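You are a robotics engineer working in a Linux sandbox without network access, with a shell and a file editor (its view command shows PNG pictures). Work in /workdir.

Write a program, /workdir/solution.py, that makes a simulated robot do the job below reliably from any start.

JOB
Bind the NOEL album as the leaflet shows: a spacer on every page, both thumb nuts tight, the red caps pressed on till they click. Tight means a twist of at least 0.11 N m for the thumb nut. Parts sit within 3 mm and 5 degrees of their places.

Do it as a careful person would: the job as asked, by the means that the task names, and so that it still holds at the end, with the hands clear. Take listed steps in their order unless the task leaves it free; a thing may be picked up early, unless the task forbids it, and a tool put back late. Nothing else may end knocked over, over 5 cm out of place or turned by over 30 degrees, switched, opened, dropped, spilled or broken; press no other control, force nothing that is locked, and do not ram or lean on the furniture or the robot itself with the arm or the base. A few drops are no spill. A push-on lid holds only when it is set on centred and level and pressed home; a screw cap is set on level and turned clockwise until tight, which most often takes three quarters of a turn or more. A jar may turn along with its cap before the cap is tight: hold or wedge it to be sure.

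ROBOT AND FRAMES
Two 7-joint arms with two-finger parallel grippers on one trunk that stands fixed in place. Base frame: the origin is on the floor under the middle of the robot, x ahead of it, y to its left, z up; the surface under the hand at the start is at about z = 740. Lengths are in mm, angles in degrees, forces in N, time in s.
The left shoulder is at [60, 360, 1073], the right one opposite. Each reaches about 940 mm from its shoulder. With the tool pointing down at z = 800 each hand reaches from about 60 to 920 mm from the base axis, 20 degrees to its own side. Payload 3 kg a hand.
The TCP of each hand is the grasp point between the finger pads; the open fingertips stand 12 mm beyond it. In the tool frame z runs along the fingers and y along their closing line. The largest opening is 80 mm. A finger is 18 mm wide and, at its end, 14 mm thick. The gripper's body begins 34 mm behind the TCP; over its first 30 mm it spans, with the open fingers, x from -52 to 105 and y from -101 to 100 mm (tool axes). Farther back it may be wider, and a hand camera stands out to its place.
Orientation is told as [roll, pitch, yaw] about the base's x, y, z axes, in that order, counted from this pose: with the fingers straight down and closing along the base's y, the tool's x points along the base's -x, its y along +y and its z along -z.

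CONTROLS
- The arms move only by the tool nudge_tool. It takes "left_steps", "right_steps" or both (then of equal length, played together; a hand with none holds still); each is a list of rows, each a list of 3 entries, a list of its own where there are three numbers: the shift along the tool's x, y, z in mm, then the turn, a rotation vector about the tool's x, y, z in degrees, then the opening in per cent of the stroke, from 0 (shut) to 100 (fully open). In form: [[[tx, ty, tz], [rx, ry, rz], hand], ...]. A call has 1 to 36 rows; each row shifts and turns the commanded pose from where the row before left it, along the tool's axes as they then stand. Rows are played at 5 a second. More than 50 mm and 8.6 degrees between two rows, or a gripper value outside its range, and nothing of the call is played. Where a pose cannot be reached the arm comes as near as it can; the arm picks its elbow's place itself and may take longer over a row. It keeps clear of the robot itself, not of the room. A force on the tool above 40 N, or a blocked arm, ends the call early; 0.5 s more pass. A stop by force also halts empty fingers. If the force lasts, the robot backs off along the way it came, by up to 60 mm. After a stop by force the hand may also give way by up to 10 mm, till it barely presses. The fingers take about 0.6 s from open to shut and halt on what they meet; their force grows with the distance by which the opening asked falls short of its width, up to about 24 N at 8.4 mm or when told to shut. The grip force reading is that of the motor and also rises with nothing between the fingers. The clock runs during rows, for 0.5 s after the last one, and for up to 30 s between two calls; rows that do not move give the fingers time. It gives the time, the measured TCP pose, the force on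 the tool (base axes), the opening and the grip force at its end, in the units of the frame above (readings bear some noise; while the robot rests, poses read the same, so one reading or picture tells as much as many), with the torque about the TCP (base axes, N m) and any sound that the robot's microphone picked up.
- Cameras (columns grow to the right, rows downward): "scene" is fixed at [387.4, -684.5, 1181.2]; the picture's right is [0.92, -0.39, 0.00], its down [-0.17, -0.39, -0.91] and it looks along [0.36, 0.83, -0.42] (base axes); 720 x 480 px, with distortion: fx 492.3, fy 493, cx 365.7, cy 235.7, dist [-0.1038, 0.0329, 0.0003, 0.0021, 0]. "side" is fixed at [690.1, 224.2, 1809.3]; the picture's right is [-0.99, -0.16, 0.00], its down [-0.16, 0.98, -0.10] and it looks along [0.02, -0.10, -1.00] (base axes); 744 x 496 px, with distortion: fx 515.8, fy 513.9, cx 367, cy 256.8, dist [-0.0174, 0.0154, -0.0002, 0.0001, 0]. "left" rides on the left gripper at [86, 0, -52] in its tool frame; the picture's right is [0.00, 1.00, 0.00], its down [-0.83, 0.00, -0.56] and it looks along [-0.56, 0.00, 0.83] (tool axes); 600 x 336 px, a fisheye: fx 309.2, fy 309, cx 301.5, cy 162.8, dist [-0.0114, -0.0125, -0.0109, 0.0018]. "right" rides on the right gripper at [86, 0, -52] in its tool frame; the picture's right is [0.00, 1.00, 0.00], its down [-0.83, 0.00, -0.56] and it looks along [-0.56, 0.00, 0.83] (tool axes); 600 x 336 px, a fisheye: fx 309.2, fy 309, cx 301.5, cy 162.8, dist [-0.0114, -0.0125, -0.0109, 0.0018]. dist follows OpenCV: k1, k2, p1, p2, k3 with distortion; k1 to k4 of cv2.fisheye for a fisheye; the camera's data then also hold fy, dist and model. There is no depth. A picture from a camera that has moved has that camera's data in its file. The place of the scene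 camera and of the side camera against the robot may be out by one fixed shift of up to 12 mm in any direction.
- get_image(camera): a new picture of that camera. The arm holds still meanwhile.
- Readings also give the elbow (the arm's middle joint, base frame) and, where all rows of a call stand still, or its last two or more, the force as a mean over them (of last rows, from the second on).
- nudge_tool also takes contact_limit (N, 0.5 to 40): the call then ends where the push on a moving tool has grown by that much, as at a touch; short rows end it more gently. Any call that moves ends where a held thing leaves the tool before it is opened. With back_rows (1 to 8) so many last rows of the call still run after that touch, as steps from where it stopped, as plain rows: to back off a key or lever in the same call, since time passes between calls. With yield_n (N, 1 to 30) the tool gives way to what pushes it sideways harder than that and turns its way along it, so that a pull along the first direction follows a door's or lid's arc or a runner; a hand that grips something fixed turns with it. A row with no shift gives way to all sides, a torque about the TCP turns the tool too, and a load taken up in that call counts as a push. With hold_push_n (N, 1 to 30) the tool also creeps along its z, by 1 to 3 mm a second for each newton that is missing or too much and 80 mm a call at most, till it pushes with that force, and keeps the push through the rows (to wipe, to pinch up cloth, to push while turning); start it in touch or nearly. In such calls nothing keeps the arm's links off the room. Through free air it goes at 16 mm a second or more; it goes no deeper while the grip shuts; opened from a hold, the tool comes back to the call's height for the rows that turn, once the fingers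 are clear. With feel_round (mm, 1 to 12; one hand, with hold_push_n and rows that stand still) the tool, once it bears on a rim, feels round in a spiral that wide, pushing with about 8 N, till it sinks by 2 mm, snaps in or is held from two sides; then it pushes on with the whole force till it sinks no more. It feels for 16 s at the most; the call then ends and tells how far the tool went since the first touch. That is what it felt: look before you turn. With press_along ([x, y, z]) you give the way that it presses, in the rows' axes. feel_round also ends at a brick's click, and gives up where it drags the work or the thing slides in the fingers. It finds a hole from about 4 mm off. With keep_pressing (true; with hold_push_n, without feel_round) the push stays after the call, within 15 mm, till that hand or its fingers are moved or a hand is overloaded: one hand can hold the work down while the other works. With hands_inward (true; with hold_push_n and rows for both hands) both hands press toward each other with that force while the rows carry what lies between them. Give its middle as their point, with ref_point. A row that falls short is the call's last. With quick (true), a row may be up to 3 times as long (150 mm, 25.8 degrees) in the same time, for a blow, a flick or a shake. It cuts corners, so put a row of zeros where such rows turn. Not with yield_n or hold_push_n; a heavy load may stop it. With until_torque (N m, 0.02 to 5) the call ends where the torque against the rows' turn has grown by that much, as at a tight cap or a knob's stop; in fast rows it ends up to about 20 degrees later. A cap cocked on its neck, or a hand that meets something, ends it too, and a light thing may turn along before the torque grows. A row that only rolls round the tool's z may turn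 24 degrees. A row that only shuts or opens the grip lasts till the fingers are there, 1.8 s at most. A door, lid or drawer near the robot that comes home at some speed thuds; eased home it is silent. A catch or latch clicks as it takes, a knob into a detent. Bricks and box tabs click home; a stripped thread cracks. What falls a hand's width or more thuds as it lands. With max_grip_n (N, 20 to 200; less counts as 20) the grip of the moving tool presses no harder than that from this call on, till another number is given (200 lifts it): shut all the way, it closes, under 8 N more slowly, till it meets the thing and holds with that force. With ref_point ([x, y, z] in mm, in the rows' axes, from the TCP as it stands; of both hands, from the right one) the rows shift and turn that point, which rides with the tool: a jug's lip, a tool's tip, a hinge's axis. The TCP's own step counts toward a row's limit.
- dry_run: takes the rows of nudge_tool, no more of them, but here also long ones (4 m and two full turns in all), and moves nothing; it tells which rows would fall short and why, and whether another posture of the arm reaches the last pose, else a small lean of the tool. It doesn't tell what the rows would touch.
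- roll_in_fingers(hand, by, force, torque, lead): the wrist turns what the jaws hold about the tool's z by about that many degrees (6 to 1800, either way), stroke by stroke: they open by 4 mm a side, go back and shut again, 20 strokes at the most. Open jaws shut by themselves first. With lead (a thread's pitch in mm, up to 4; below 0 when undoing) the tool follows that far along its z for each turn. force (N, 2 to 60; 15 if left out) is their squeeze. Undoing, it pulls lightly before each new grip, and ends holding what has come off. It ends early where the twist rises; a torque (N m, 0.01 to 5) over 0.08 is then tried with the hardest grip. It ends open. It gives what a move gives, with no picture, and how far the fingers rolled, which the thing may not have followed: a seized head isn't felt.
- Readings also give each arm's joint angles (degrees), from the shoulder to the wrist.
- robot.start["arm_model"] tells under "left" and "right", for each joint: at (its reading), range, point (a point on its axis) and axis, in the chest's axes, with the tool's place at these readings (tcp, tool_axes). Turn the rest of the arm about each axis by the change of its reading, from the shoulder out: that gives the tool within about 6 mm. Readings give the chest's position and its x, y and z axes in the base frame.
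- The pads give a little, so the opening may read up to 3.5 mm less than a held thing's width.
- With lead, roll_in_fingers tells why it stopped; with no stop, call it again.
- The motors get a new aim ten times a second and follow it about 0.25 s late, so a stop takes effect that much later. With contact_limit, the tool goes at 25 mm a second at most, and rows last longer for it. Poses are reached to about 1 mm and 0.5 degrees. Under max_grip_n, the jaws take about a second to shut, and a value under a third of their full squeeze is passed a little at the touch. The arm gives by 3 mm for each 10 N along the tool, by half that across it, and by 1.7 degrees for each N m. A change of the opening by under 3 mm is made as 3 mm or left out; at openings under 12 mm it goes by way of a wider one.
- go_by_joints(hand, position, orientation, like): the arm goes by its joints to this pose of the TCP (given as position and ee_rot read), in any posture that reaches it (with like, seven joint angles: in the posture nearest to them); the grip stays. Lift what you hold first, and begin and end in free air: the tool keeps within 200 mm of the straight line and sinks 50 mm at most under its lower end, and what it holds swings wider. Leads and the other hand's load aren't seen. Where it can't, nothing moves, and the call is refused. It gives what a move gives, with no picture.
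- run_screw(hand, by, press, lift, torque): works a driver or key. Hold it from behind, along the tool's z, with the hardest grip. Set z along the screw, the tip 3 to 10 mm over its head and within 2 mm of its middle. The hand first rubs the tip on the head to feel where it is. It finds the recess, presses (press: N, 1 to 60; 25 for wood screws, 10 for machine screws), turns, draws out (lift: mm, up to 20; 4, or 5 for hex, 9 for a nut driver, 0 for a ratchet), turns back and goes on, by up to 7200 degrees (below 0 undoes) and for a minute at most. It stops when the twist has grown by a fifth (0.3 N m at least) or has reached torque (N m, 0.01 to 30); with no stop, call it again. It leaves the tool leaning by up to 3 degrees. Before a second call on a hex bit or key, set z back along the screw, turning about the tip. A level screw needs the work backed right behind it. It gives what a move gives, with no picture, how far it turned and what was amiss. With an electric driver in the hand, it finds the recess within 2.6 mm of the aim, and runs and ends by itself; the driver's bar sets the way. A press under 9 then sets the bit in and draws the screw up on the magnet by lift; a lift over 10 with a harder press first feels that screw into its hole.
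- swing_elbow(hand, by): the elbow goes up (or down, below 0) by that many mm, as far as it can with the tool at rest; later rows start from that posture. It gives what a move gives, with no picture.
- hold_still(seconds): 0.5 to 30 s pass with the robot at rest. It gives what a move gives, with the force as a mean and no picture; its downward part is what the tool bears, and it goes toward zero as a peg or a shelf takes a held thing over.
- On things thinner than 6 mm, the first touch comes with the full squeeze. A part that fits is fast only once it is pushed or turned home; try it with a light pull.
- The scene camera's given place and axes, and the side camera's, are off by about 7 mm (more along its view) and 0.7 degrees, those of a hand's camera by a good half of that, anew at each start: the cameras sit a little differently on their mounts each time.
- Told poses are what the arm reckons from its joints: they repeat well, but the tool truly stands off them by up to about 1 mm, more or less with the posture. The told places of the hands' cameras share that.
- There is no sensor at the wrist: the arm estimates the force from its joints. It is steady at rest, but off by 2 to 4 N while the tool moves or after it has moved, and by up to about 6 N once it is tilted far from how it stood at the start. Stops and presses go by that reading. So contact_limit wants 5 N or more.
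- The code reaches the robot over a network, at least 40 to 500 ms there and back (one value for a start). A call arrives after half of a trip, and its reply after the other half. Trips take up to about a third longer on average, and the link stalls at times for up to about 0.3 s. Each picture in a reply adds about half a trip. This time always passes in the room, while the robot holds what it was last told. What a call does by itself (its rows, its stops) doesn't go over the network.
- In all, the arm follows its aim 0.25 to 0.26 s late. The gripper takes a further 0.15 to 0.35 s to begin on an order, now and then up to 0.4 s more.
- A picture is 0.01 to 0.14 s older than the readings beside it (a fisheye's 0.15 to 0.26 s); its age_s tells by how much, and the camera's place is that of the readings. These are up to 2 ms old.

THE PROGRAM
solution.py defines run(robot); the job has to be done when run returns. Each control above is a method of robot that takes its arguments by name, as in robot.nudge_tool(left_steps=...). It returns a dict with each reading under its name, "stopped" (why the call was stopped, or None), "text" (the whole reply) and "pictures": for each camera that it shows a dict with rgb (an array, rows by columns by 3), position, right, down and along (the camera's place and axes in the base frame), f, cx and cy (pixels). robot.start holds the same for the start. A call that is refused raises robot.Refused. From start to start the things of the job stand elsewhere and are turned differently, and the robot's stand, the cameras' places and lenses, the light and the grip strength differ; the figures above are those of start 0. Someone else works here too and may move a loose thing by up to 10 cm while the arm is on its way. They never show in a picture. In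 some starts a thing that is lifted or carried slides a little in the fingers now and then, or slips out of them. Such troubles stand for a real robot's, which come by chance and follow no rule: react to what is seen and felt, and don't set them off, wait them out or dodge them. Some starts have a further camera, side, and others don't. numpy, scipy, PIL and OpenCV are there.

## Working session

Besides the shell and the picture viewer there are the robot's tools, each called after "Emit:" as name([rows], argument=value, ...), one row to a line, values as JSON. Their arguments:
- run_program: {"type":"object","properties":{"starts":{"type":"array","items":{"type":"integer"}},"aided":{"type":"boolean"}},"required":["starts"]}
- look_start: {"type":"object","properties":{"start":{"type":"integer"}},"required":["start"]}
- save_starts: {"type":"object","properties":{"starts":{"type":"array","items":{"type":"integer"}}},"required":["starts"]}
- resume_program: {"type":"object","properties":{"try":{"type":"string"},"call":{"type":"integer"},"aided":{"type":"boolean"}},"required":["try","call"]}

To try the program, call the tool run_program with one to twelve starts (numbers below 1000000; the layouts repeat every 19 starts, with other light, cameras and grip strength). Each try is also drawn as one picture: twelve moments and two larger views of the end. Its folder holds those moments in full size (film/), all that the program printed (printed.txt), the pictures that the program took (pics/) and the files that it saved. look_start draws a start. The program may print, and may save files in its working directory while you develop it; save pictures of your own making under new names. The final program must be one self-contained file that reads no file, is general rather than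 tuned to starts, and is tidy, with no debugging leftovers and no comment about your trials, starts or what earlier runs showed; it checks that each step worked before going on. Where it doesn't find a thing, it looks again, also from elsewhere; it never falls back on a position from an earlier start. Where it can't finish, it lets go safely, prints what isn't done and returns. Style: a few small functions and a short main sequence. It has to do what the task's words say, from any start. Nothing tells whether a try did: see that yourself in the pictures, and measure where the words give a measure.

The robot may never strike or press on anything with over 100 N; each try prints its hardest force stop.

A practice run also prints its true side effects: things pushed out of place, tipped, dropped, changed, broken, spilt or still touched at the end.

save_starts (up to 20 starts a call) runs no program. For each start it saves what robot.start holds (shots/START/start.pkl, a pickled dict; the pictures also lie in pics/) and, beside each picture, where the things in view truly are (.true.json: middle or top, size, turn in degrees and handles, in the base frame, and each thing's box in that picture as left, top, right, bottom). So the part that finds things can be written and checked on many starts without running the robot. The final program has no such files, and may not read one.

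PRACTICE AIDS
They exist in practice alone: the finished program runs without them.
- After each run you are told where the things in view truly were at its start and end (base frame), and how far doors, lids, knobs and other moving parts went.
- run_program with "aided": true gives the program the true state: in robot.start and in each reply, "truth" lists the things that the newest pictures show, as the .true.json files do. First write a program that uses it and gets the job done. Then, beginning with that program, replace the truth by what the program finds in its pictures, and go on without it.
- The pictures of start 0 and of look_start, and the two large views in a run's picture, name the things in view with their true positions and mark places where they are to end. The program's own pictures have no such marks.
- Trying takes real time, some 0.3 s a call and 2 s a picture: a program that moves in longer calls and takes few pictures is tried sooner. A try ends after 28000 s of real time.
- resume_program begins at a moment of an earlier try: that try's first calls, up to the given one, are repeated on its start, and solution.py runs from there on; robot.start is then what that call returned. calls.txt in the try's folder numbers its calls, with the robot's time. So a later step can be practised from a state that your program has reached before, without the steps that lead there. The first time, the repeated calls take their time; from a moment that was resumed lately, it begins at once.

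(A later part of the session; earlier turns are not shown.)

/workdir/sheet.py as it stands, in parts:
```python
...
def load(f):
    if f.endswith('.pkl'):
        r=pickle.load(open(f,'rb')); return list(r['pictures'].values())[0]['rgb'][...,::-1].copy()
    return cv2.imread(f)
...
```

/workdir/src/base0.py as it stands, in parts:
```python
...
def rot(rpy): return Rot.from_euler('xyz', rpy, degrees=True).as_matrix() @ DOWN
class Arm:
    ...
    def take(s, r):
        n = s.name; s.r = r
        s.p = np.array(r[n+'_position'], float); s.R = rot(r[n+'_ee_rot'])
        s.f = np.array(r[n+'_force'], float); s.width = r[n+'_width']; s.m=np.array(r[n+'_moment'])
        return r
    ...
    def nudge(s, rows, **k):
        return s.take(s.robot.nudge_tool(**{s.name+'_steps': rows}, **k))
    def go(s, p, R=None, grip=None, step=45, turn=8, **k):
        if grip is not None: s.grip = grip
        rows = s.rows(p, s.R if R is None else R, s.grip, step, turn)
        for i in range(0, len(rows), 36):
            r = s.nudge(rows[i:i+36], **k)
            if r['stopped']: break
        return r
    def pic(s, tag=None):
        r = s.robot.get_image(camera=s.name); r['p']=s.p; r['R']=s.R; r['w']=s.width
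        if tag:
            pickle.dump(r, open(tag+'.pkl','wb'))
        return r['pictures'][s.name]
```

View /workdir/v/a.png

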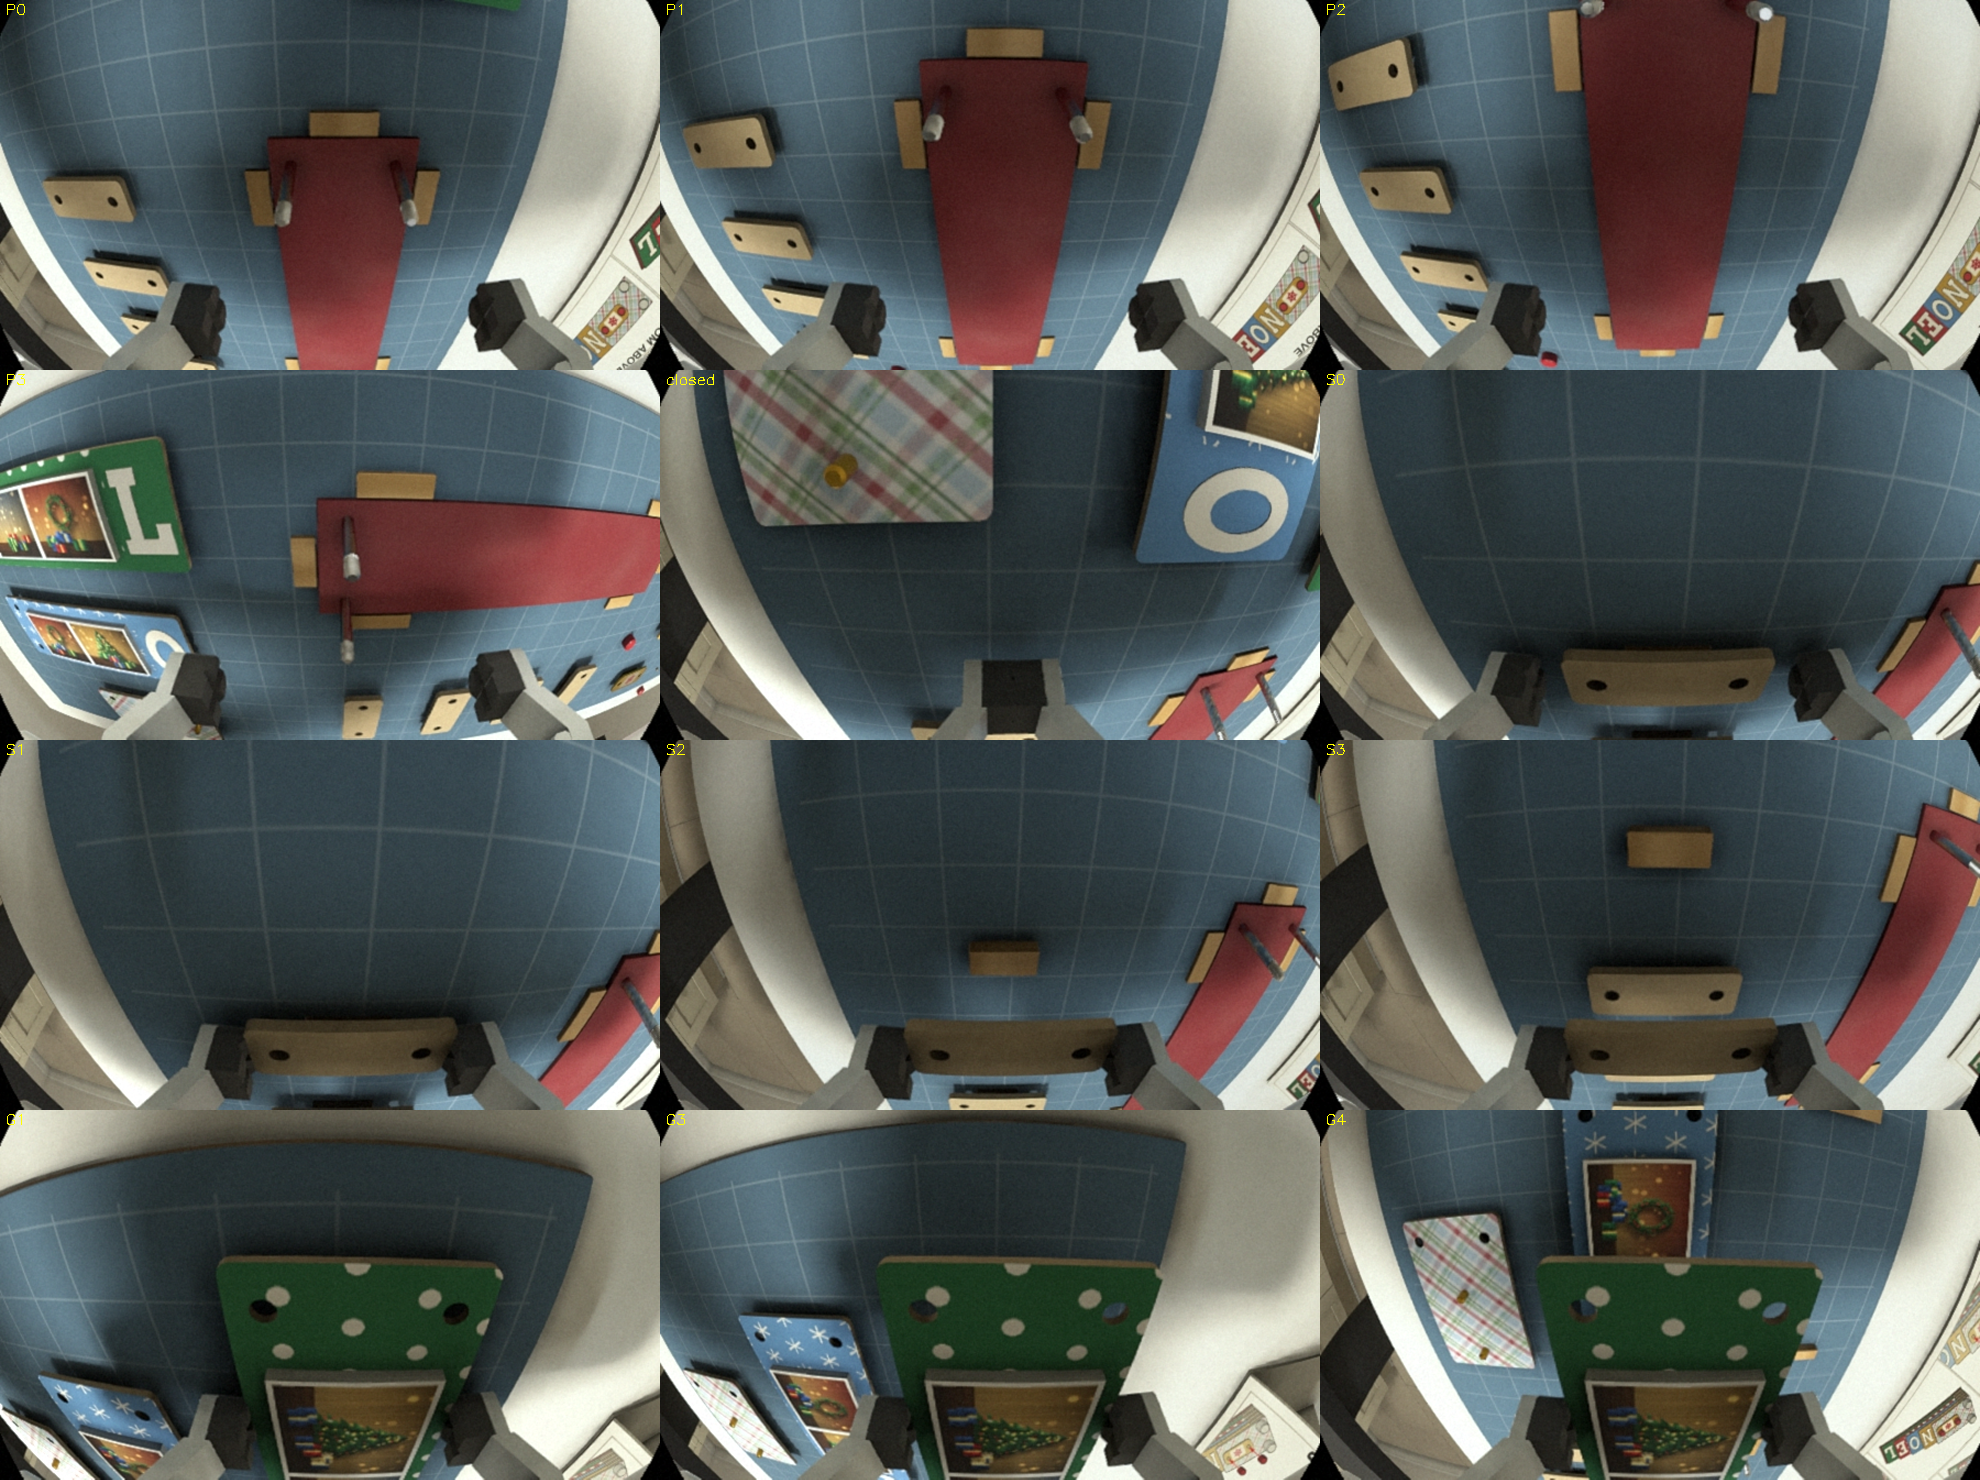

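```bash
cd /workdir; cat > vis0.py <<'E'
import numpy as np, cv2, pickle
from scipy.spatial.transform import Rotation as Rot
from scipy import ndimage as ndi
from scipy.optimize import least_squares
class View:
    def __init__(s, f, fix=np.zeros(6)):
        r=pickle.load(open(f,'rb')); s.raw=r
        s.pic=p=list(r['pictures'].values())[0]; s.p=r['p']; s.Rt=r['R']; s.rgb=p['rgb']
        s.set(fix)
    def set(s,fix):
        p=s.pic; A=np.array([p['right'],p['down'],p['along']],float).T
        u,_,vt=np.linalg.svd(A); A=u@vt
        s.C=np.array(p['position'])+A@fix[:3]; s.A=A@Rot.from_rotvec(np.radians(fix[3:])).as_matrix()
    def project(s,P):
        q=(np.asarray(P,float)-s.C)@s.A; p=s.pic
        r=np.hypot(q[...,0],q[...,1])+1e-9; t=np.arctan2(r,q[...,2]); k=p['dist']; t2=t*t
        d=t*(1+t2*(k[0]+t2*(k[1]+t2*(k[2]+t2*k[3]))))/r
        d=np.where(t>1.25,1e3/r,d)
        return np.stack([p['f']*d*q[...,0]+p['cx'],p['fy']*d*q[...,1]+p['cy']],-1)
    def ray(s,uv):
        p=s.pic; uv=np.asarray(uv,float); x=(uv[...,0]-p['cx'])/p['f']; y=(uv[...,1]-p['cy'])/p['fy']
        d=np.hypot(x,y)+1e-12; t=d.copy(); k=p['dist']
        for _ in range(8):
            t2=t*t; t=d/(1+t2*(k[0]+t2*(k[1]+t2*(k[2]+t2*k[3]))))
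        return np.stack([x/d*np.sin(t),y/d*np.sin(t),np.cos(t)],-1)@s.A.T
    def at(s,uv,z):
        d=s.ray(uv); return s.C+d*((z-s.C[2])/d[...,2])[...,None]
    def plan(s,c,half,z,res):
        gx=c[0]+np.arange(-half[0],half[0]+res/2,res); gy=c[1]+np.arange(-half[1],half[1]+res/2,res)
        X,Y=np.meshgrid(gx,gy,indexing='ij'); P=np.stack([X,Y,np.full_like(X,z)],-1)
        uv=s.project(P).astype(np.float32)
        return cv2.remap(s.rgb,uv[...,0],uv[...,1],cv2.INTER_CUBIC),P
def crossings(v,z=746):
    res=0.5
    c=v.at(np.array([300,150.]),z)
    im,P=v.plan(c,(130,130),z,res); f=im.astype(np.float32)
    g=np.log(f.sum(-1)+10)
    rx=-ndi.gaussian_filter(g,(1.6,8),order=(2,0)); ry=-ndi.gaussian_filter(g,(8,1.6),order=(0,2))
    sm=ndi.gaussian_filter(f,(1,1,0)); blue=(sm[...,2]>1.15*sm[...,0])&(sm[...,2]>12)
    ok=ndi.minimum_filter(blue,25)
    m=np.minimum(rx,ry); pk=(m==ndi.maximum_filter(m,21))&(m>0.006)&ok
    pk[:3]=pk[-3:]=0; pk[:,:3]=pk[:,-3:]=0
    out=[]
    for i,j in zip(*np.nonzero(pk)):
        a,b,c=rx[i-1:i+2,j]; di=(a-c)/(2*(a-2*b+c)); a,b,c=ry[i,j-1:j+2]; dj=(a-c)/(2*(a-2*b+c))
        if max(abs(di),abs(dj))<1.5: out.append(P[i,j]+[di*res,dj*res,0])
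    return np.array(out),im
E
cat > t1.py <<'E'
from vis0 import *
names=[f'C{i}' for i in range(13)]+[f'P{i}' for i in range(6)]
V=[View(f'runs/004_start0/{n}.pkl') for n in names]
UV=[];G=[]
for n,v in zip(names,V):
    pts,im=crossings(v); uv=v.project(pts); UV.append(uv)
    from scipy.spatial import cKDTree
    d=cKDTree(pts).query(pts,2)[0][:,1]
    ph=np.angle(np.exp(2j*np.pi*pts[:,:2]/25).mean(0))*25/2/np.pi
    print(n,len(pts),np.median(d).round(2),ph.round(1))
    G.append(np.round((pts[:,:2]-ph)/25)*25+ph)
pickle.dump((UV,G),open('v/g.pkl','wb'))
E
python3 t1.py
```

```text
C0 52 25.17 [10.  -6.8]
C1 38 25.7 [ 7.1 -7.7]
C2 37 25.63 [  4.6 -11.6]
C3 42 25.68 [-10.7  -9.1]
C4 37 25.41 [-10.   12.4]
C5 35 25.75 [-11.7   8.3]
C6 39 25.51 [9.8 7.1]
C7 44 25.62 [8.7 7.4]
C8 45 25.63 [-9.6 11.9]
C9 40 25.51 [10.6 -7.1]
C10 50 25.71 [11.2 -6.7]
C11 43 25.28 [ 8.4 -7.1]
C12 36 25.41 [ 9.4 -6.4]
P0 38 25.7 [ -8.8 -12.2]
P1 30 25.69 [-9.  12.2]
P2 29 25.52 [-9.  11.3]
P3 40 25.71 [10.5  7.7]
P4 41 25.56 [ -8.9 -12.2]
P5 32 25.76 [11.6 -6.7]
```

```bash
cd /workdir; cat > t2.py <<'E'
from vis0 import *
np.set_printoptions(precision=2,suppress=True,linewidth=150)
names=[f'C{i}' for i in range(13)]+[f'P{i}' for i in range(6)]
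V=[View(f'runs/004_start0/{n}.pkl') for n in names]
UV,G=pickle.load(open('v/g.pkl','rb'))
IJ=[np.round((g-[10,10])/25) for g in G]
def W(ij,x,pitch): 
    R=Rot.from_rotvec(np.radians(x[9:12])).as_matrix(); c=np.array([725,225,0.])
    return (np.c_[ij*pitch+[10,10]-np.array([29,9])*(pitch-25),np.zeros(len(ij))]-c)@R.T+c+x[6:9]+[0,0,746]
def res(x,sel,free):
    out=[]
    for i in sel:
        V[i].set(x[:6]); out.append((V[i].project(W(IJ[i],x,25+x[12]*free))-UV[i]).ravel())
    return np.concatenate(out+[[x[12]*(1-free)]])
for sel,free in [(range(19),1),(range(19),0),(range(13),0),([1,2,3,4,5,6],0),([0,4,6,8,7],0),([0,4,8],0)]:
    r=least_squares(res,np.zeros(13),args=(sel,free),loss='soft_l1',f_scale=0.3)
    print(r.x,np.median(abs(r.fun)))
    if len(sel)==19 and not free: X=r.x
for i in range(19):
    def f(d):
        V[i].set(X[:6]+d); return (V[i].project(W(IJ[i],X,25))-UV[i]).ravel()
    r=least_squares(f,np.zeros(6),loss='soft_l1',f_scale=0.2); print(names[i],r.x,np.median(abs(r.fun)).round(3))
    np.save(f'v/fix_{names[i]}.npy',X[:6]+r.x)
np.save('v/fix.npy',X[:6])
E
python3 t2.py
```

```text
[-5.92 -1.41  3.2  -0.06  0.2  -0.22  0.12  2.91 -1.63  0.05  0.09  0.04  0.41] 0.2810971305512453
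[-6.33 -0.79  4.73 -0.08  0.34 -0.38 -0.28  2.4  -0.45 -0.02  0.07  0.24  0.  ] 0.4881472786088352
[-5.72 -0.67  4.61 -0.04  0.18 -0.26 -0.42  2.33 -0.31  0.03  0.16  0.07  0.  ] 0.2710493658257178
[-14.52  13.75 -14.85  -0.03   3.52  -5.06  -3.22   4.62  23.85  -0.02   0.14   5.91   0.  ] 0.28238313333338283
[-5.81 -0.79  4.81 -0.04  0.19 -0.27 -0.45  2.37 -0.5   0.04  0.08  0.1   0.  ] 0.2547124900435165
[-4.69 -0.99  4.61 -0.12 -0.11 -0.15 -0.21  2.43 -0.42 -0.09  0.19 -0.12  0.  ] 0.15785609384516874
C0 [ 0.66 -0.46  0.06 -0.13 -0.17 -0.01] 0.164
C1 [ 0.66  0.1  -0.08  0.12 -0.14 -0.13] 0.136
C2 [-0.3  -0.06 -0.45  0.09  0.07 -0.06] 0.142
C3 [ 0.67 -0.15  0.16 -0.07 -0.12  0.12] 0.156
C4 [ 0.83  0.11  0.07  0.03 -0.12  0.02] 0.161
C5 [ 0.1  -0.34  0.2  -0.03 -0.02  0.04] 0.108
C6 [-0.48 -0.67 -0.07 -0.19  0.11  0.09] 0.117
C7 [-0.19 -0.4   0.04  0.03  0.08 -0.01] 0.092
C8 [ 0.89  0.06  0.08 -0.01 -0.21 -0.14] 0.137
C9 [ 1.03 -0.23 -0.05 -0.13 -0.33 -0.12] 0.098
C10 [ 0.28 -0.1   0.02 -0.09 -0.08 -0.11] 0.154
C11 [ 0.81 -0.17  0.12 -0.21 -0.14  0.02] 0.152
C12 [ 0.33 -0.27  0.23 -0.16 -0.04 -0.03] 0.184
P0 [-1.16  0.06  0.26 -0.05 -0.15  0.04] 0.12
P1 [-1.24 -0.54 -0.47 -0.06  0.01  0.07] 0.083
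P2 [-1.16 -1.32 -0.85 -0.18 -0.02  0.06] 0.141
P3 [ 0.24  1.92  1.03  0.15 -0.01  0.09] 0.113
P4 [-1.49  0.08  0.06 -0.06  0.01 -0.06] 0.104
P5 [-0.24 -1.31 -0.94  0.03 -0.06 -0.11] 0.09
```

```bash
cd /workdir; sed -i 's/25+x\[12\]\*free/25.4+x[12]*free/; s/W(IJ\[i\],X,25)/W(IJ[i],X,25.4)/' t2.py; python3 t2.py
```

```text
[-5.92 -1.41  3.2  -0.06  0.2  -0.22  0.12  2.91 -1.63  0.05  0.09  0.04  0.01] 0.2810969986419991
[-5.95 -1.4   3.24 -0.06  0.21 -0.22  0.11  2.89 -1.61  0.05  0.09  0.04  0.  ] 0.2806391783391291
[-5.83 -1.37  3.19 -0.05  0.18 -0.25  0.11  2.92 -1.65  0.02  0.16  0.06  0.  ] 0.26839187515543017
[-15.02  12.34 -15.08  -0.03   3.62  -5.22  -2.84   5.33  21.14  -0.02   0.14   6.09   0.  ] 0.2864450799603162
[-5.96 -1.58  3.45 -0.08  0.21 -0.25  0.07  2.94 -1.92  0.02  0.07  0.08  0.  ] 0.2575080993281631
[-4.83 -1.61  3.1  -0.14 -0.1  -0.16  0.29  2.94 -1.72 -0.12  0.2  -0.12  0.  ] 0.16689382729498448
C0 [ 0.29 -0.42 -0.37 -0.13 -0.09  0.03] 0.164
C1 [ 0.48 -0.13 -0.25  0.07 -0.07 -0.09] 0.136
C2 [-0.31 -0.27 -0.52 -0.01  0.12 -0.04] 0.142
C3 [ 0.26 -0.11  0.03 -0.03 -0.08  0.14] 0.156
C4 [ 0.47  0.29  0.03  0.07 -0.12  0.01] 0.161
C5 [-0.08 -0.12  0.23 -0.02 -0.06  0.01] 0.108
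C6 [-0.5  -0.57 -0.01 -0.24  0.07  0.05] 0.117
C7 [-0.26 -0.33  0.01 -0.02  0.11  0.02] 0.092
C8 [ 0.45  0.22 -0.03  0.03 -0.14 -0.1 ] 0.137
C9 [ 0.54 -0.45 -0.16 -0.13 -0.16 -0.07] 0.098
C10 [-0.01 -0.33 -0.16 -0.15  0.   -0.07] 0.154
C11 [ 0.39 -0.23 -0.06 -0.14 -0.05  0.05] 0.152
C12 [ 0.05 -0.33  0.03 -0.16 -0.03 -0.02] 0.184
P0 [ 0.3   0.07  0.41 -0.01 -0.15  0.03] 0.12
P1 [ 0.13 -0.15 -0.02 -0.02  0.    0.06] 0.083
P2 [ 0.07 -0.51 -0.06 -0.14 -0.02  0.05] 0.141
P3 [-0.04  0.37  0.25  0.1  -0.04  0.06] 0.113
P4 [-0.   -0.06  0.09 -0.02  0.01 -0.07] 0.104
P5 [-0.34 -0.02  0.13  0.03  0.02 -0.06] 0.09
```

```bash
cd /workdir; cat >> vis0.py <<'E'
def reg(f,fix0):
    """view in the board frame of start 0 (board top at 746)"""
    v=View(f,fix0); pts,_=crossings(v,744.4); uv=v.project(pts)
    o=np.array([735.1,237.9]); W=np.c_[np.round((pts[:,:2]-o)/25.4)*25.4+o,np.full(len(pts),744.4)]
    def f(d):
        v.set(fix0+d); return np.r_[(v.project(W)-uv).ravel(),d*0.01]
    r=least_squares(f,np.zeros(6),loss='soft_l1',f_scale=0.2); v.set(fix0+r.x); v.C=v.C+[0,0,1.6]
    return v
def grid(im,res,c,half,step=5):
    im=im.copy()
    for k in range(-200,200):
        i=int(round((k*step+half[0])/res)); j=int(round((k*step+half[1])/res))
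        if 0<=i<im.shape[0]: im[i,::4]=(255,255,0) if k else (255,0,0)
        if 0<=j<im.shape[1]: im[::4,j]=(255,255,0) if k else (255,0,0)
    return im
def bright(im): return (255*np.clip(im/np.percentile(im,99.5),0,1)**0.7).astype(np.uint8)
E
cat > t3.py <<'E'
from vis0 import *
np.set_printoptions(precision=2,suppress=True,linewidth=150)
fix=np.load('v/fix.npy')
rows=[]
for z,c in [(784,(790,240)),(784,(830,240)),(748,(790,240))]:
    row=[]
    for n in ['P0','P1','P3','P5','C3']:
        v=reg(f'runs/004_start0/{n}.pkl',fix)
        im,_=v.plan(c,(15,15),z,0.1); row.append(grid(bright(im),0.1,c,(15,15)))
    rows.append(np.hstack(row))
row=[]
for f,c,z in [('003_start0/L4',(660,225),757),('003_start0/L2',(820,524),756),('003_start0/L3',(635,425),756),('003_start0/L3',(655,395),763),('003_start0/L3',(655,355),763)]:
    v=reg(f'runs/{f}.pkl',fix);  im,_=v.plan(c,(15,15),z,0.1); row.append(grid(bright(im),0.1,c,(15,15)))
rows.append(np.hstack(row))
cv2.imwrite('v/a.png',np.vstack(rows)[...,::-1])
E
python3 t3.py
```

```text
(no output)
```

View /workdir/v/a.png

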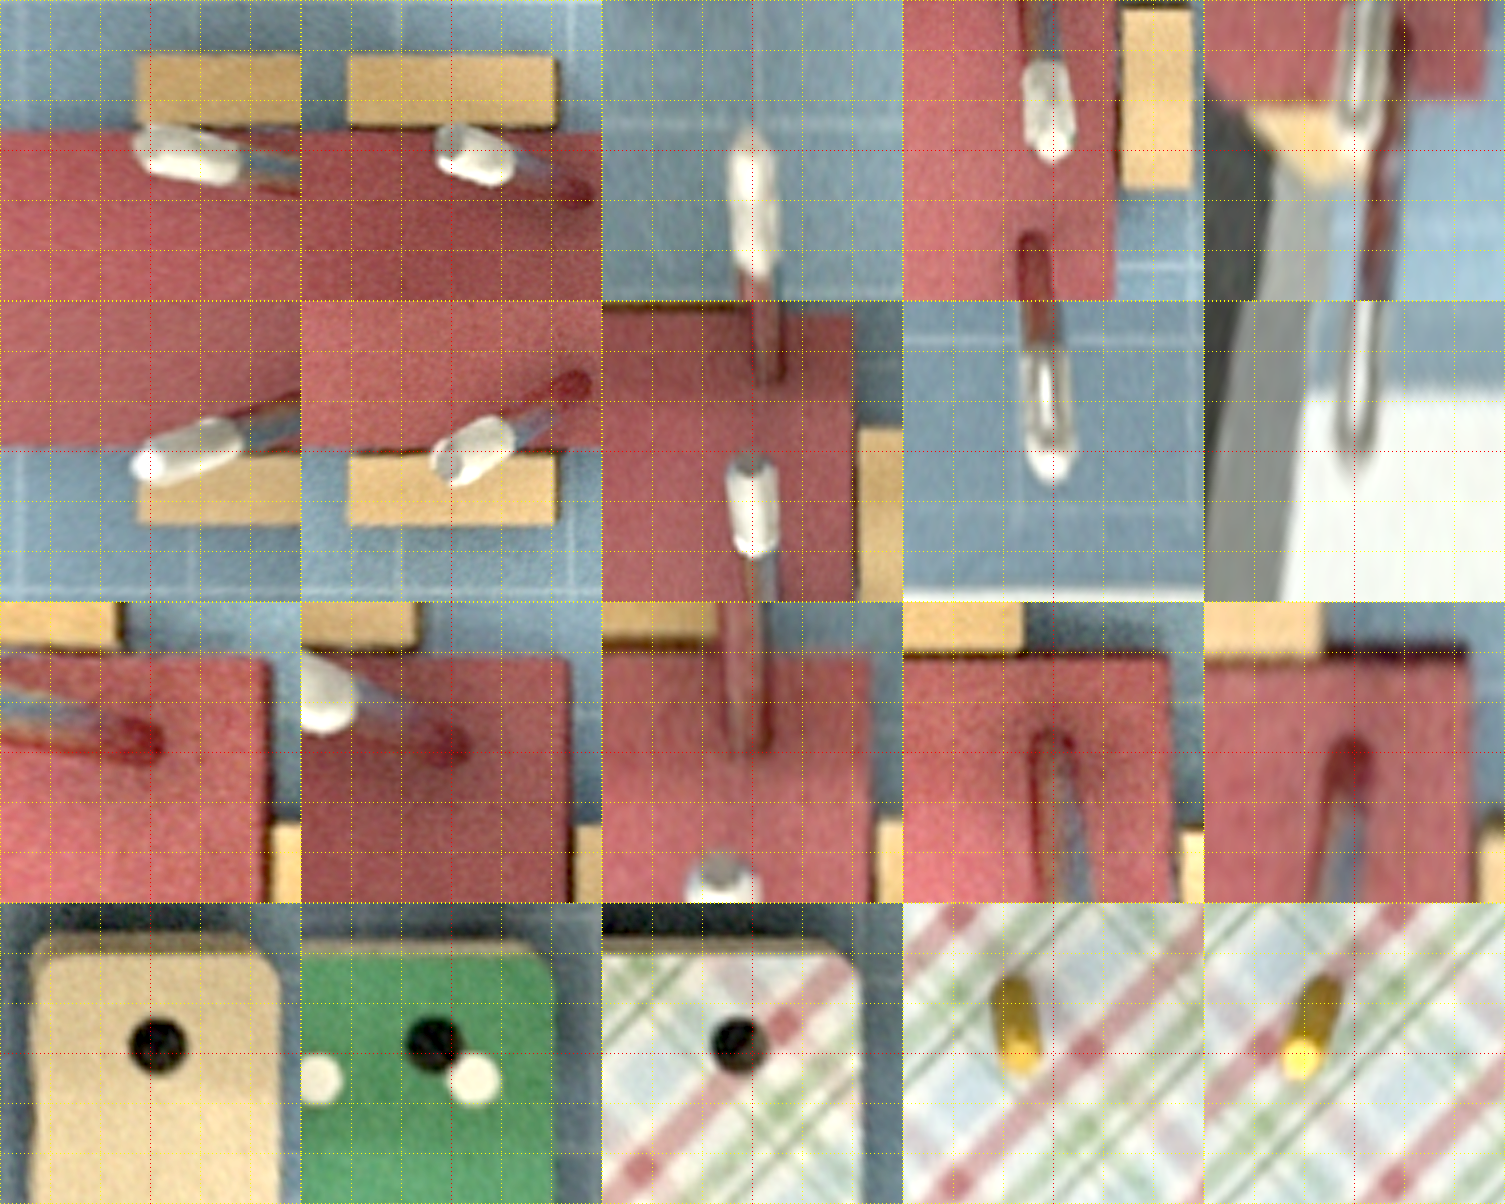

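```bash
cd /workdir; cat > src/e3.py <<'E'
def run(robot):
    np.set_printoptions(precision=2,suppress=True,linewidth=150)
    L, R = Arm(robot,'left'), Arm(robot,'right')
    rng=np.random.default_rng(0)
    cp,cR=L.p.copy(),L.R.copy()
    Z=[[0,0,0],[0,0,0],100]
    def mv(p,Rm,step=45,pad=0):
        nonlocal cp,cR
        L.nudge(L.rows(p,Rm,100,step,p0=cp,R0=cR)+[Z]*pad); cp,cR=np.array(p,float),Rm
        return err()
    def err(): return np.r_[L.p-cp,np.degrees(Rot.from_matrix(L.R@cR.T).as_rotvec())]
    R0=rot([0,0,-90]); c=np.array([810,200,830.])
    mv(c,R0)
    for name,amp,step,pad in [('big',30,45,0),('big pad',30,45,5),('slow',15,2,0),('small',1,45,0),('small pad',1,45,5),('small slow',1,0.2,0)]:
        E=[];E2=[];E3=[]
        for k in range(12):
            E.append(mv(c+rng.uniform(-amp,amp,3),R0,step,pad))
            L.take(robot.hold_still(seconds=0.5)); E2.append(err())
            L.take(robot.hold_still(seconds=2)); E3.append(err())
        print(name,'mean',np.mean(E,0),'sd',np.std(E,0)); print('    hold sd',np.std(E2,0),np.std(E3,0))
        if name in('big','small'): print(np.c_[np.array(E)[:6,:3],np.array(E2)[:6,:3],np.array(E3)[:6,:3]])
    for k in range(12):
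        print('down',mv(cp-[0,0,1],R0),L.f)
E
cat src/base0.py src/e3.py > solution.py
```

```text
(no output)
```

Emit:
run_program(starts=[0])

```text
start 0: the program ran to its end; ended at 470 s after 229 calls; force stops 0; side effects: none; picture: runs/005_start0/film.png
truly, at the start (base frame, mm): album page middle [840.0, 420.0, 756.0], turned -90.0 degrees; spacer strip middle [680.0, 225.0, 755.0], turned -90.0 degrees; album page middle [840.0, -140.0, 756.0], turned -90.0 degrees; spacer strip middle [680.0, 165.0, 755.0], turned -90.0 degrees; album page middle [750.0, 405.0, 756.0], turned -90.0 degrees; spacer strip middle [680.0, 105.0, 755.0], turned -90.0 degrees; album page middle [750.0, -125.0, 756.0], turned -90.0 degrees; spacer strip middle [680.0, 45.0, 755.0], turned -90.0 degrees; plaid front cover middle [655.0, 385.0, 758.0], turned -90.0 degrees; label plate middle [655.0, -70.0, 754.0], turned -90.0 degrees; thumb nut middle [692.0, -298.0, 748.0], turned 28.0 degrees; brad cap middle [575.0, -187.0, 744.0], turned 163.0 degrees; thumb nut middle [579.0, -289.0, 746.0], turned -10.0 degrees; brad cap middle [724.0, -5.0, 750.0], turned -113.0 degrees; project board middle [750.0, 135.0, 746.0], turned -90.0 degrees; album back cover middle [810.0, 135.0, 765.0], turned -90.0 degrees
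truly, at the end (base frame, mm): album page middle [840.0, 420.0, 756.0], turned -90.0 degrees; spacer strip middle [680.0, 225.0, 755.0], turned -90.0 degrees; album page middle [840.0, -140.0, 756.0], turned -90.0 degrees; spacer strip middle [680.0, 165.0, 755.0], turned -90.0 degrees; album page middle [750.0, 405.0, 756.0], turned -90.0 degrees; spacer strip middle [680.0, 105.0, 755.0], turned -90.0 degrees; album page middle [750.0, -125.0, 756.0], turned -90.0 degrees; spacer strip middle [680.0, 45.0, 755.0], turned -90.0 degrees; plaid front cover middle [655.0, 385.0, 758.0], turned -90.0 degrees; label plate middle [655.0, -70.0, 754.0], turned -90.0 degrees; thumb nut middle [692.0, -298.0, 748.0], turned 28.0 degrees; brad cap middle [575.0, -187.0, 744.0], turned 163.0 degrees; thumb nut middle [579.0, -289.0, 746.0], turned -10.0 degrees; brad cap middle [724.0, -5.0, 750.0], turned -113.0 degrees; album back cover middle [810.0, 135.0, 765.0], turned -90.0 degrees; project board middle [750.0, 135.0, 746.0], turned -90.0 degrees
big mean [ 0.22 -0.25  0.45  0.05 -0.06 -0.1 ] sd [0.41 0.63 0.44 0.09 0.09 0.06]
    hold sd [0.42 0.55 0.32 0.07 0.04 0.04] [0.42 0.55 0.3  0.07 0.   0.04]
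[[ 0.48  0.91  0.64  0.08  0.21  0.54  0.08  0.21  0.54]
 [ 0.91 -0.8   0.43  1.01 -1.1   0.33  1.01 -1.1   0.23]
 [ 1.   -1.47  1.58  0.8  -1.07  0.38  0.8  -1.07  0.38]
 [ 0.6  -0.15  0.54  0.2  -0.05  0.44  0.1  -0.15  0.44]
 [-0.04 -0.12  0.92 -0.04 -0.12  0.92 -0.04 -0.12  0.92]
 [ 0.06 -0.09  0.51 -0.14  0.01  0.51 -0.14  0.11  0.51]]
big pad mean [-0.24 -0.01  0.56 -0.   -0.07 -0.1 ] sd [0.23 0.29 0.31 0.   0.04 0.  ]
    hold sd [0.23 0.29 0.29 0.   0.   0.  ] [0.23 0.29 0.29 0.   0.   0.  ]
slow mean [-0.13 -0.19  0.43 -0.   -0.05 -0.1 ] sd [0.8  0.39 0.64 0.   0.05 0.  ]
    hold sd [0.76 0.38 0.71 0.   0.04 0.  ] [0.76 0.38 0.71 0.   0.   0.  ]
small mean [ 0.92  0.4  -1.04 -0.   -0.06 -0.1 ] sd [0.14 0.28 0.4  0.   0.05 0.  ]
    hold sd [0.17 0.28 0.41 0.   0.   0.  ] [0.16 0.28 0.41 0.   0.03 0.  ]
[[ 0.72  0.54 -0.53  0.72  0.54 -0.53  0.72  0.54 -0.53]
 [ 0.84  0.16 -0.83  0.84  0.16 -0.83  0.84  0.16 -0.83]
 [ 0.88  0.27 -1.16  0.88  0.37 -1.26  0.88  0.37 -1.26]
 [ 0.97  0.12 -1.33  0.77  0.12 -1.33  0.77  0.12 -1.33]
 [ 0.91  0.54 -0.93  1.01  0.64 -0.93  1.01  0.64 -0.93]
 [ 0.88  0.98 -0.58  0.78  0.98 -0.58  0.78  0.98 -0.58]]
small pad mean [ 0.79  0.37 -0.84 -0.   -0.07 -0.1 ] sd [0.32 0.25 0.25 0.   0.04 0.  ]
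    hold sd [0.32 0.25 0.25 0.   0.   0.  ] [0.32 0.26 0.25 0.   0.   0.  ]
small slow mean [ 0.47  0.94 -0.43 -0.   -0.08 -0.1 ] sd [0.53 0.42 0.5  0.   0.04 0.  ]
    hold sd [0.52 0.41 0.51 0.   0.   0.  ] [0.53 0.41 0.5  0.   0.   0.  ]
down [-0.45  1.72  0.31 -0.   -0.1  -0.1 ] [ 1.7  1.4 -0.9]
down [-0.55  1.32  0.31 -0.   -0.1  -0.1 ] [ 1.1  1.5 -0.5]
down [-0.45  1.42  0.01 -0.   -0.1  -0.1 ] [ 1.6  2.3 -0.4]
down [-0.65  1.42  0.31 -0.   -0.1  -0.1 ] [ 0.6  0.9 -0.2]
down [-0.65  1.22  0.31 -0.   -0.1  -0.1 ] [ 0.8  0.5 -0.3]
down [-0.55  1.22  0.01 -0.   -0.1  -0.1 ] [1.8 0.8 1.5]
down [-0.55  1.22  0.11 -0.   -0.1  -0.1 ] [1.3 1.7 1.2]
down [-0.55  0.92  0.11 -0.   -0.1  -0.1 ] [1.8 1.8 1.5]
down [-0.45  1.32  0.21 -0.   -0.1  -0.1 ] [1.5 2.  2.1]
down [-0.65  1.22  0.11  0.    0.   -0.1 ] [1.3 1.5 1.3]
down [-0.55  1.22  0.21 -0.   -0.1  -0.1 ] [1.5 1.2 2.2]
down [-0.45  1.12  0.21 -0.   -0.1  -0.1 ] [0.5 1.4 1.1]
```

```bash
cd /workdir; cat > t4.py <<'E'
from vis0 import *
fix=np.load('v/fix.npy')
rows=[]
for f,c,z in [('003_start0/L2',(840,480),756),('003_start0/L2',(840,480),759),('003_start0/L0',(750,370),756),('003_start0/L0',(810,200),748)]:
    v=reg(f'runs/{f}.pkl',fix); v.C-=[0.2,0.7,0];  im,_=v.plan(c,(45,65),z,0.2); rows.append(grid(bright(im),0.2,c,(45,65),10))
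a=np.vstack([np.hstack(rows[:2]),np.hstack(rows[2:])])
rows=[]
for f,c,z in [('003_start0/R5',(750,-125),756),('003_start0/R0',(655,-70),755)]:
    v=reg(f'runs/{f}.pkl',np.zeros(6)); v.C-=[0.2,0.7,0];  im,_=v.plan(c,(45,70),z,0.2); rows.append(grid(bright(im),0.2,c,(45,70),10))
cv2.imwrite('v/a.png',np.hstack([a,np.vstack(rows)])[...,::-1])
E
python3 t4.py
cat > src/e4.py <<'E'
def run(robot):
    L, R = Arm(robot,'left'), Arm(robot,'right')
    R.go([600,-200,1000],rot([0,0,0]),grip=20)
    L.go([600,200,950],rot([0,0,0]))
    L.go([600,200,1000],rot([0,0,-90]))
    L.go([600,200,1000],Rot.from_rotvec([-56,0,0],degrees=True).as_matrix()@rot([0,0,-90]))
    L.go([600,150,1010]); print(L.p,L.r['left_ee_rot'])
    L.pic('prof'); print(R.r['right_position'],L.r['right_position'],L.r['right_ee_rot'])
E
cat src/base0.py src/e4.py > solution.py
```

```text
(no output)
```

View /workdir/v/a.png

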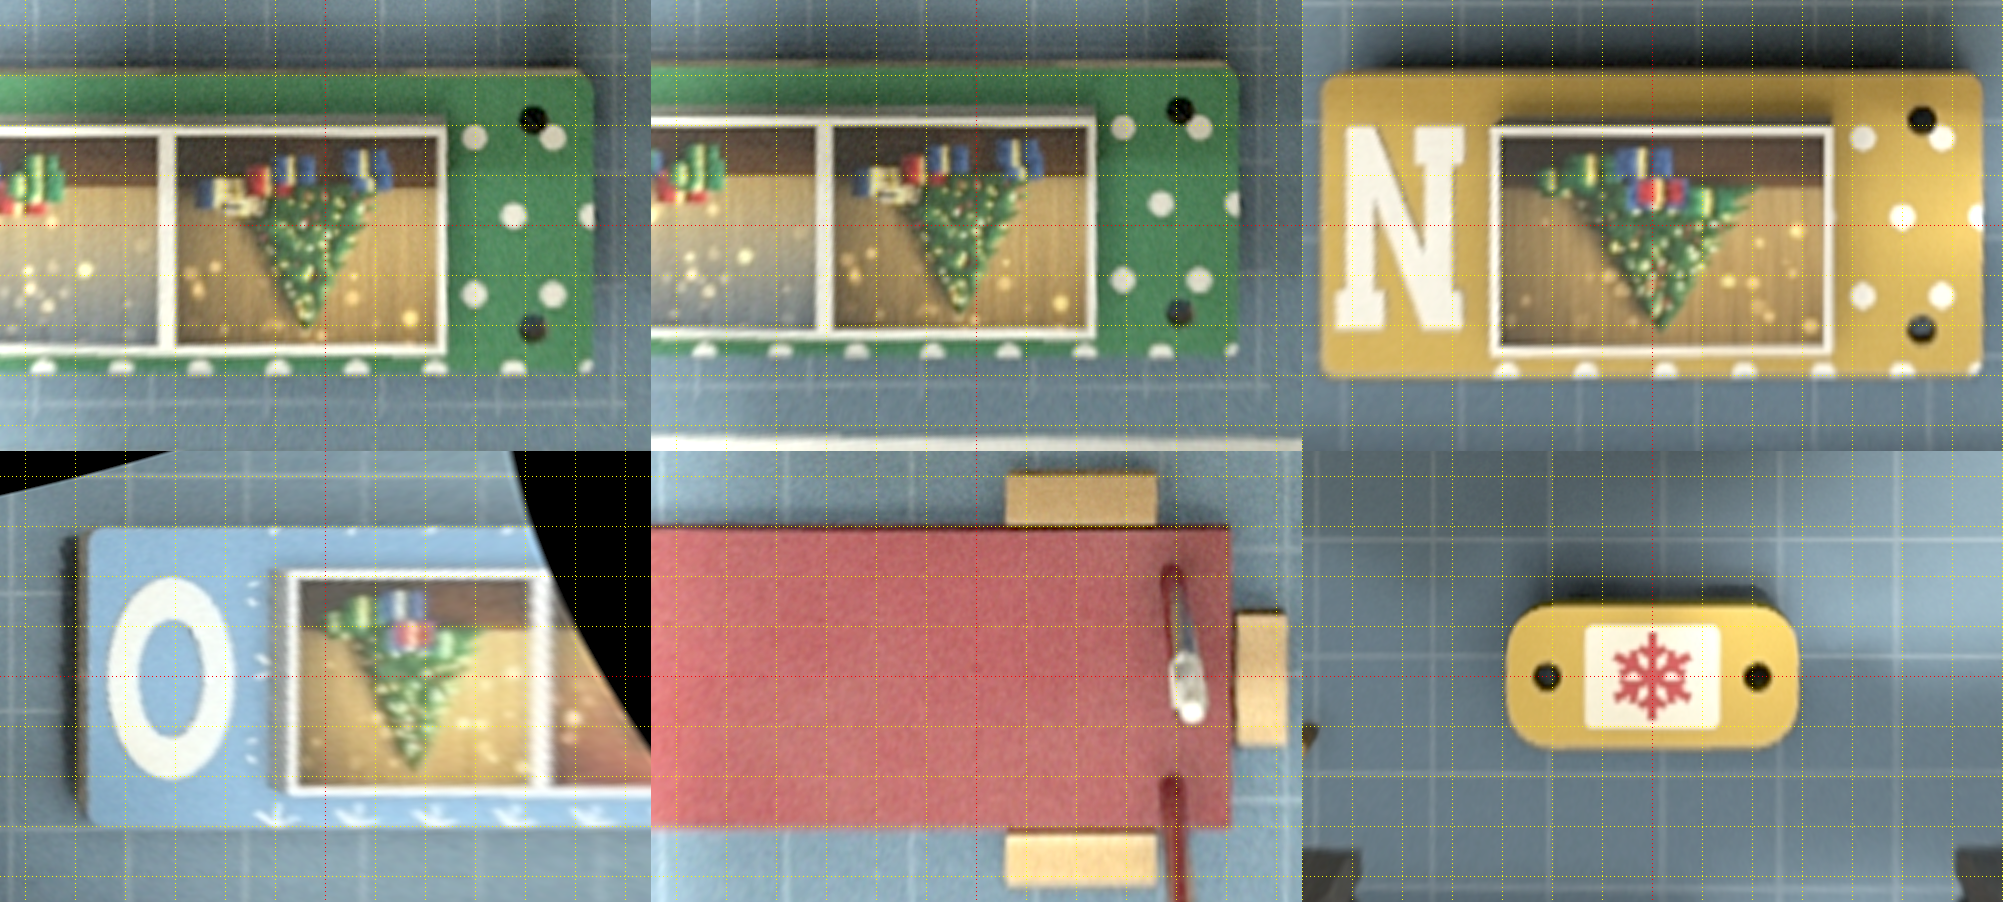

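Emit:
run_program(starts=[0])

```text
start 0: the program ran to its end; ended at 10 s after 6 calls; force stops 0; side effects: none; picture: runs/006_start0/film.png
truly, at the start (base frame, mm): album page middle [840.0, 420.0, 756.0], turned -90.0 degrees; spacer strip middle [680.0, 225.0, 755.0], turned -90.0 degrees; album page middle [840.0, -140.0, 756.0], turned -90.0 degrees; spacer strip middle [680.0, 165.0, 755.0], turned -90.0 degrees; album page middle [750.0, 405.0, 756.0], turned -90.0 degrees; spacer strip middle [680.0, 105.0, 755.0], turned -90.0 degrees; album page middle [750.0, -125.0, 756.0], turned -90.0 degrees; spacer strip middle [680.0, 45.0, 755.0], turned -90.0 degrees; plaid front cover middle [655.0, 385.0, 758.0], turned -90.0 degrees; label plate middle [655.0, -70.0, 754.0], turned -90.0 degrees; thumb nut middle [692.0, -298.0, 748.0], turned 28.0 degrees; brad cap middle [575.0, -187.0, 744.0], turned 163.0 degrees; thumb nut middle [579.0, -289.0, 746.0], turned -10.0 degrees; brad cap middle [724.0, -5.0, 750.0], turned -113.0 degrees; project board middle [750.0, 135.0, 746.0], turned -90.0 degrees; album back cover middle [810.0, 135.0, 765.0], turned -90.0 degrees
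truly, at the end (base frame, mm): album page middle [840.0, 420.0, 756.0], turned -90.0 degrees; spacer strip middle [680.0, 225.0, 755.0], turned -90.0 degrees; album page middle [840.0, -140.0, 756.0], turned -90.0 degrees; spacer strip middle [680.0, 165.0, 755.0], turned -90.0 degrees; album page middle [750.0, 405.0, 756.0], turned -90.0 degrees; spacer strip middle [680.0, 105.0, 755.0], turned -90.0 degrees; album page middle [750.0, -125.0, 756.0], turned -90.0 degrees; spacer strip middle [680.0, 45.0, 755.0], turned -90.0 degrees; plaid front cover middle [655.0, 385.0, 758.0], turned -90.0 degrees; label plate middle [655.0, -70.0, 754.0], turned -90.0 degrees; thumb nut middle [692.0, -298.0, 748.0], turned 28.0 degrees; brad cap middle [575.0, -187.0, 744.0], turned 163.0 degrees; thumb nut middle [579.0, -289.0, 746.0], turned -10.0 degrees; brad cap middle [724.0, -5.0, 750.0], turned -113.0 degrees; project board middle [750.0, 135.0, 746.0], turned -90.0 degrees; album back cover middle [810.0, 135.0, 765.0], turned -90.0 degrees
[ 599.7  149.7 1010.2] [0.1, -55.5, -89.8]
[600.0, -199.3, 1000.3] [599.6, -199.5, 999.8] [0.0, 0.1, -0.1]
```

```bash
cd /workdir; cat > t5.py <<'E'
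from vis0 import *
fix=np.load('v/fix.npy')
v=View('runs/006_start0/prof.pkl',fix)
res=0.4
X,Z=np.meshgrid(np.arange(-160,160,res),np.arange(220,-30,-res))
P=np.stack([599.6-X,np.full_like(X,-199.5),999.8+Z],-1)
uv=v.project(P).astype(np.float32); im=cv2.remap(v.rgb,uv[...,0],uv[...,1],cv2.INTER_CUBIC)
for k in range(-160,161,20): im[::4,min(799,int((k+160)/res))]=(255,0,0) if k else (0,0,255)
for k in range(-20,221,20): im[int((220-k)/res),::4]=(255,0,0) if k else (0,0,255)
cv2.imwrite('v/a.png',im[...,::-1]); print(v.C)
E
python3 t5.py
```

```text
[594.47555173 238.83144341 966.17301603]
```

View /workdir/v/a.png

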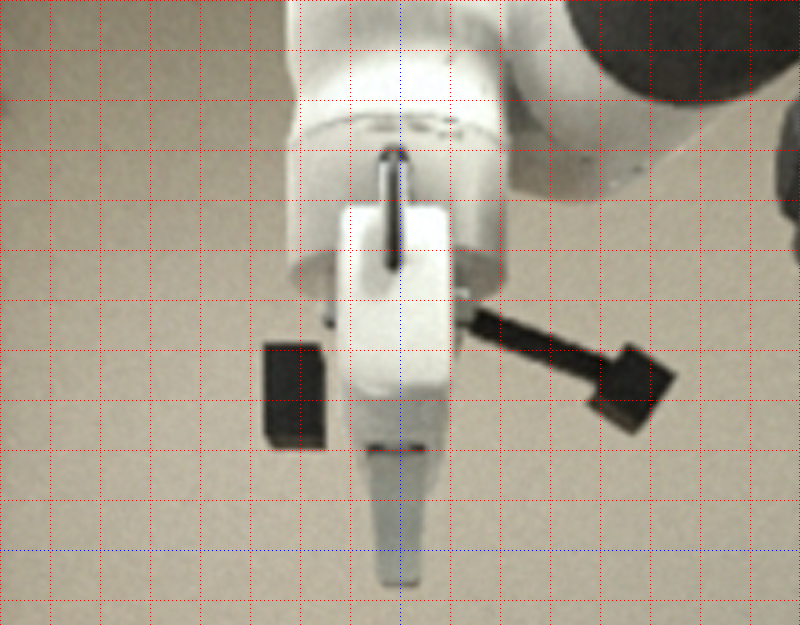

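```bash
cd /workdir; cat > t6.py <<'E'
from vis0 import *
import json,glob,collections
np.set_printoptions(precision=2,suppress=True,linewidth=150)
def startview(s,cam):
    d=pickle.load(open(f'shots/{s}/start.pkl','rb')); v=View.__new__(View); v.pic=d['pictures'][cam]; v.rgb=v.pic['rgb']; v.set(np.zeros(6)); return v
def things(s):
    seen=[]
    for f in glob.glob(f'shots/{s}/pics/*.true.json'):
        for t in json.load(open(f))['things']: seen.append(t)
    return seen
if __name__=='__main__':
  ims=[]
  for s in range(19):
    y0=[t['centre'][1] for t in things(s) if t['name']=='project board']; y0=y0[0] if y0 else 35
    row=[]
    for cam,c in(('right',y0-200),('left',y0+200)):
        v=startview(s,cam); im,_=v.plan((730,c),(190,280),750,2.4); row.append(im)
    ims.append(np.hstack(row))
  ims.append(ims[0]*0)
  cv2.imwrite('v/a.png',np.vstack([np.hstack(ims[i:i+4]) for i in range(0,20,4)])[...,::-1])
E
python3 t6.py
```

```text
(no output)
```

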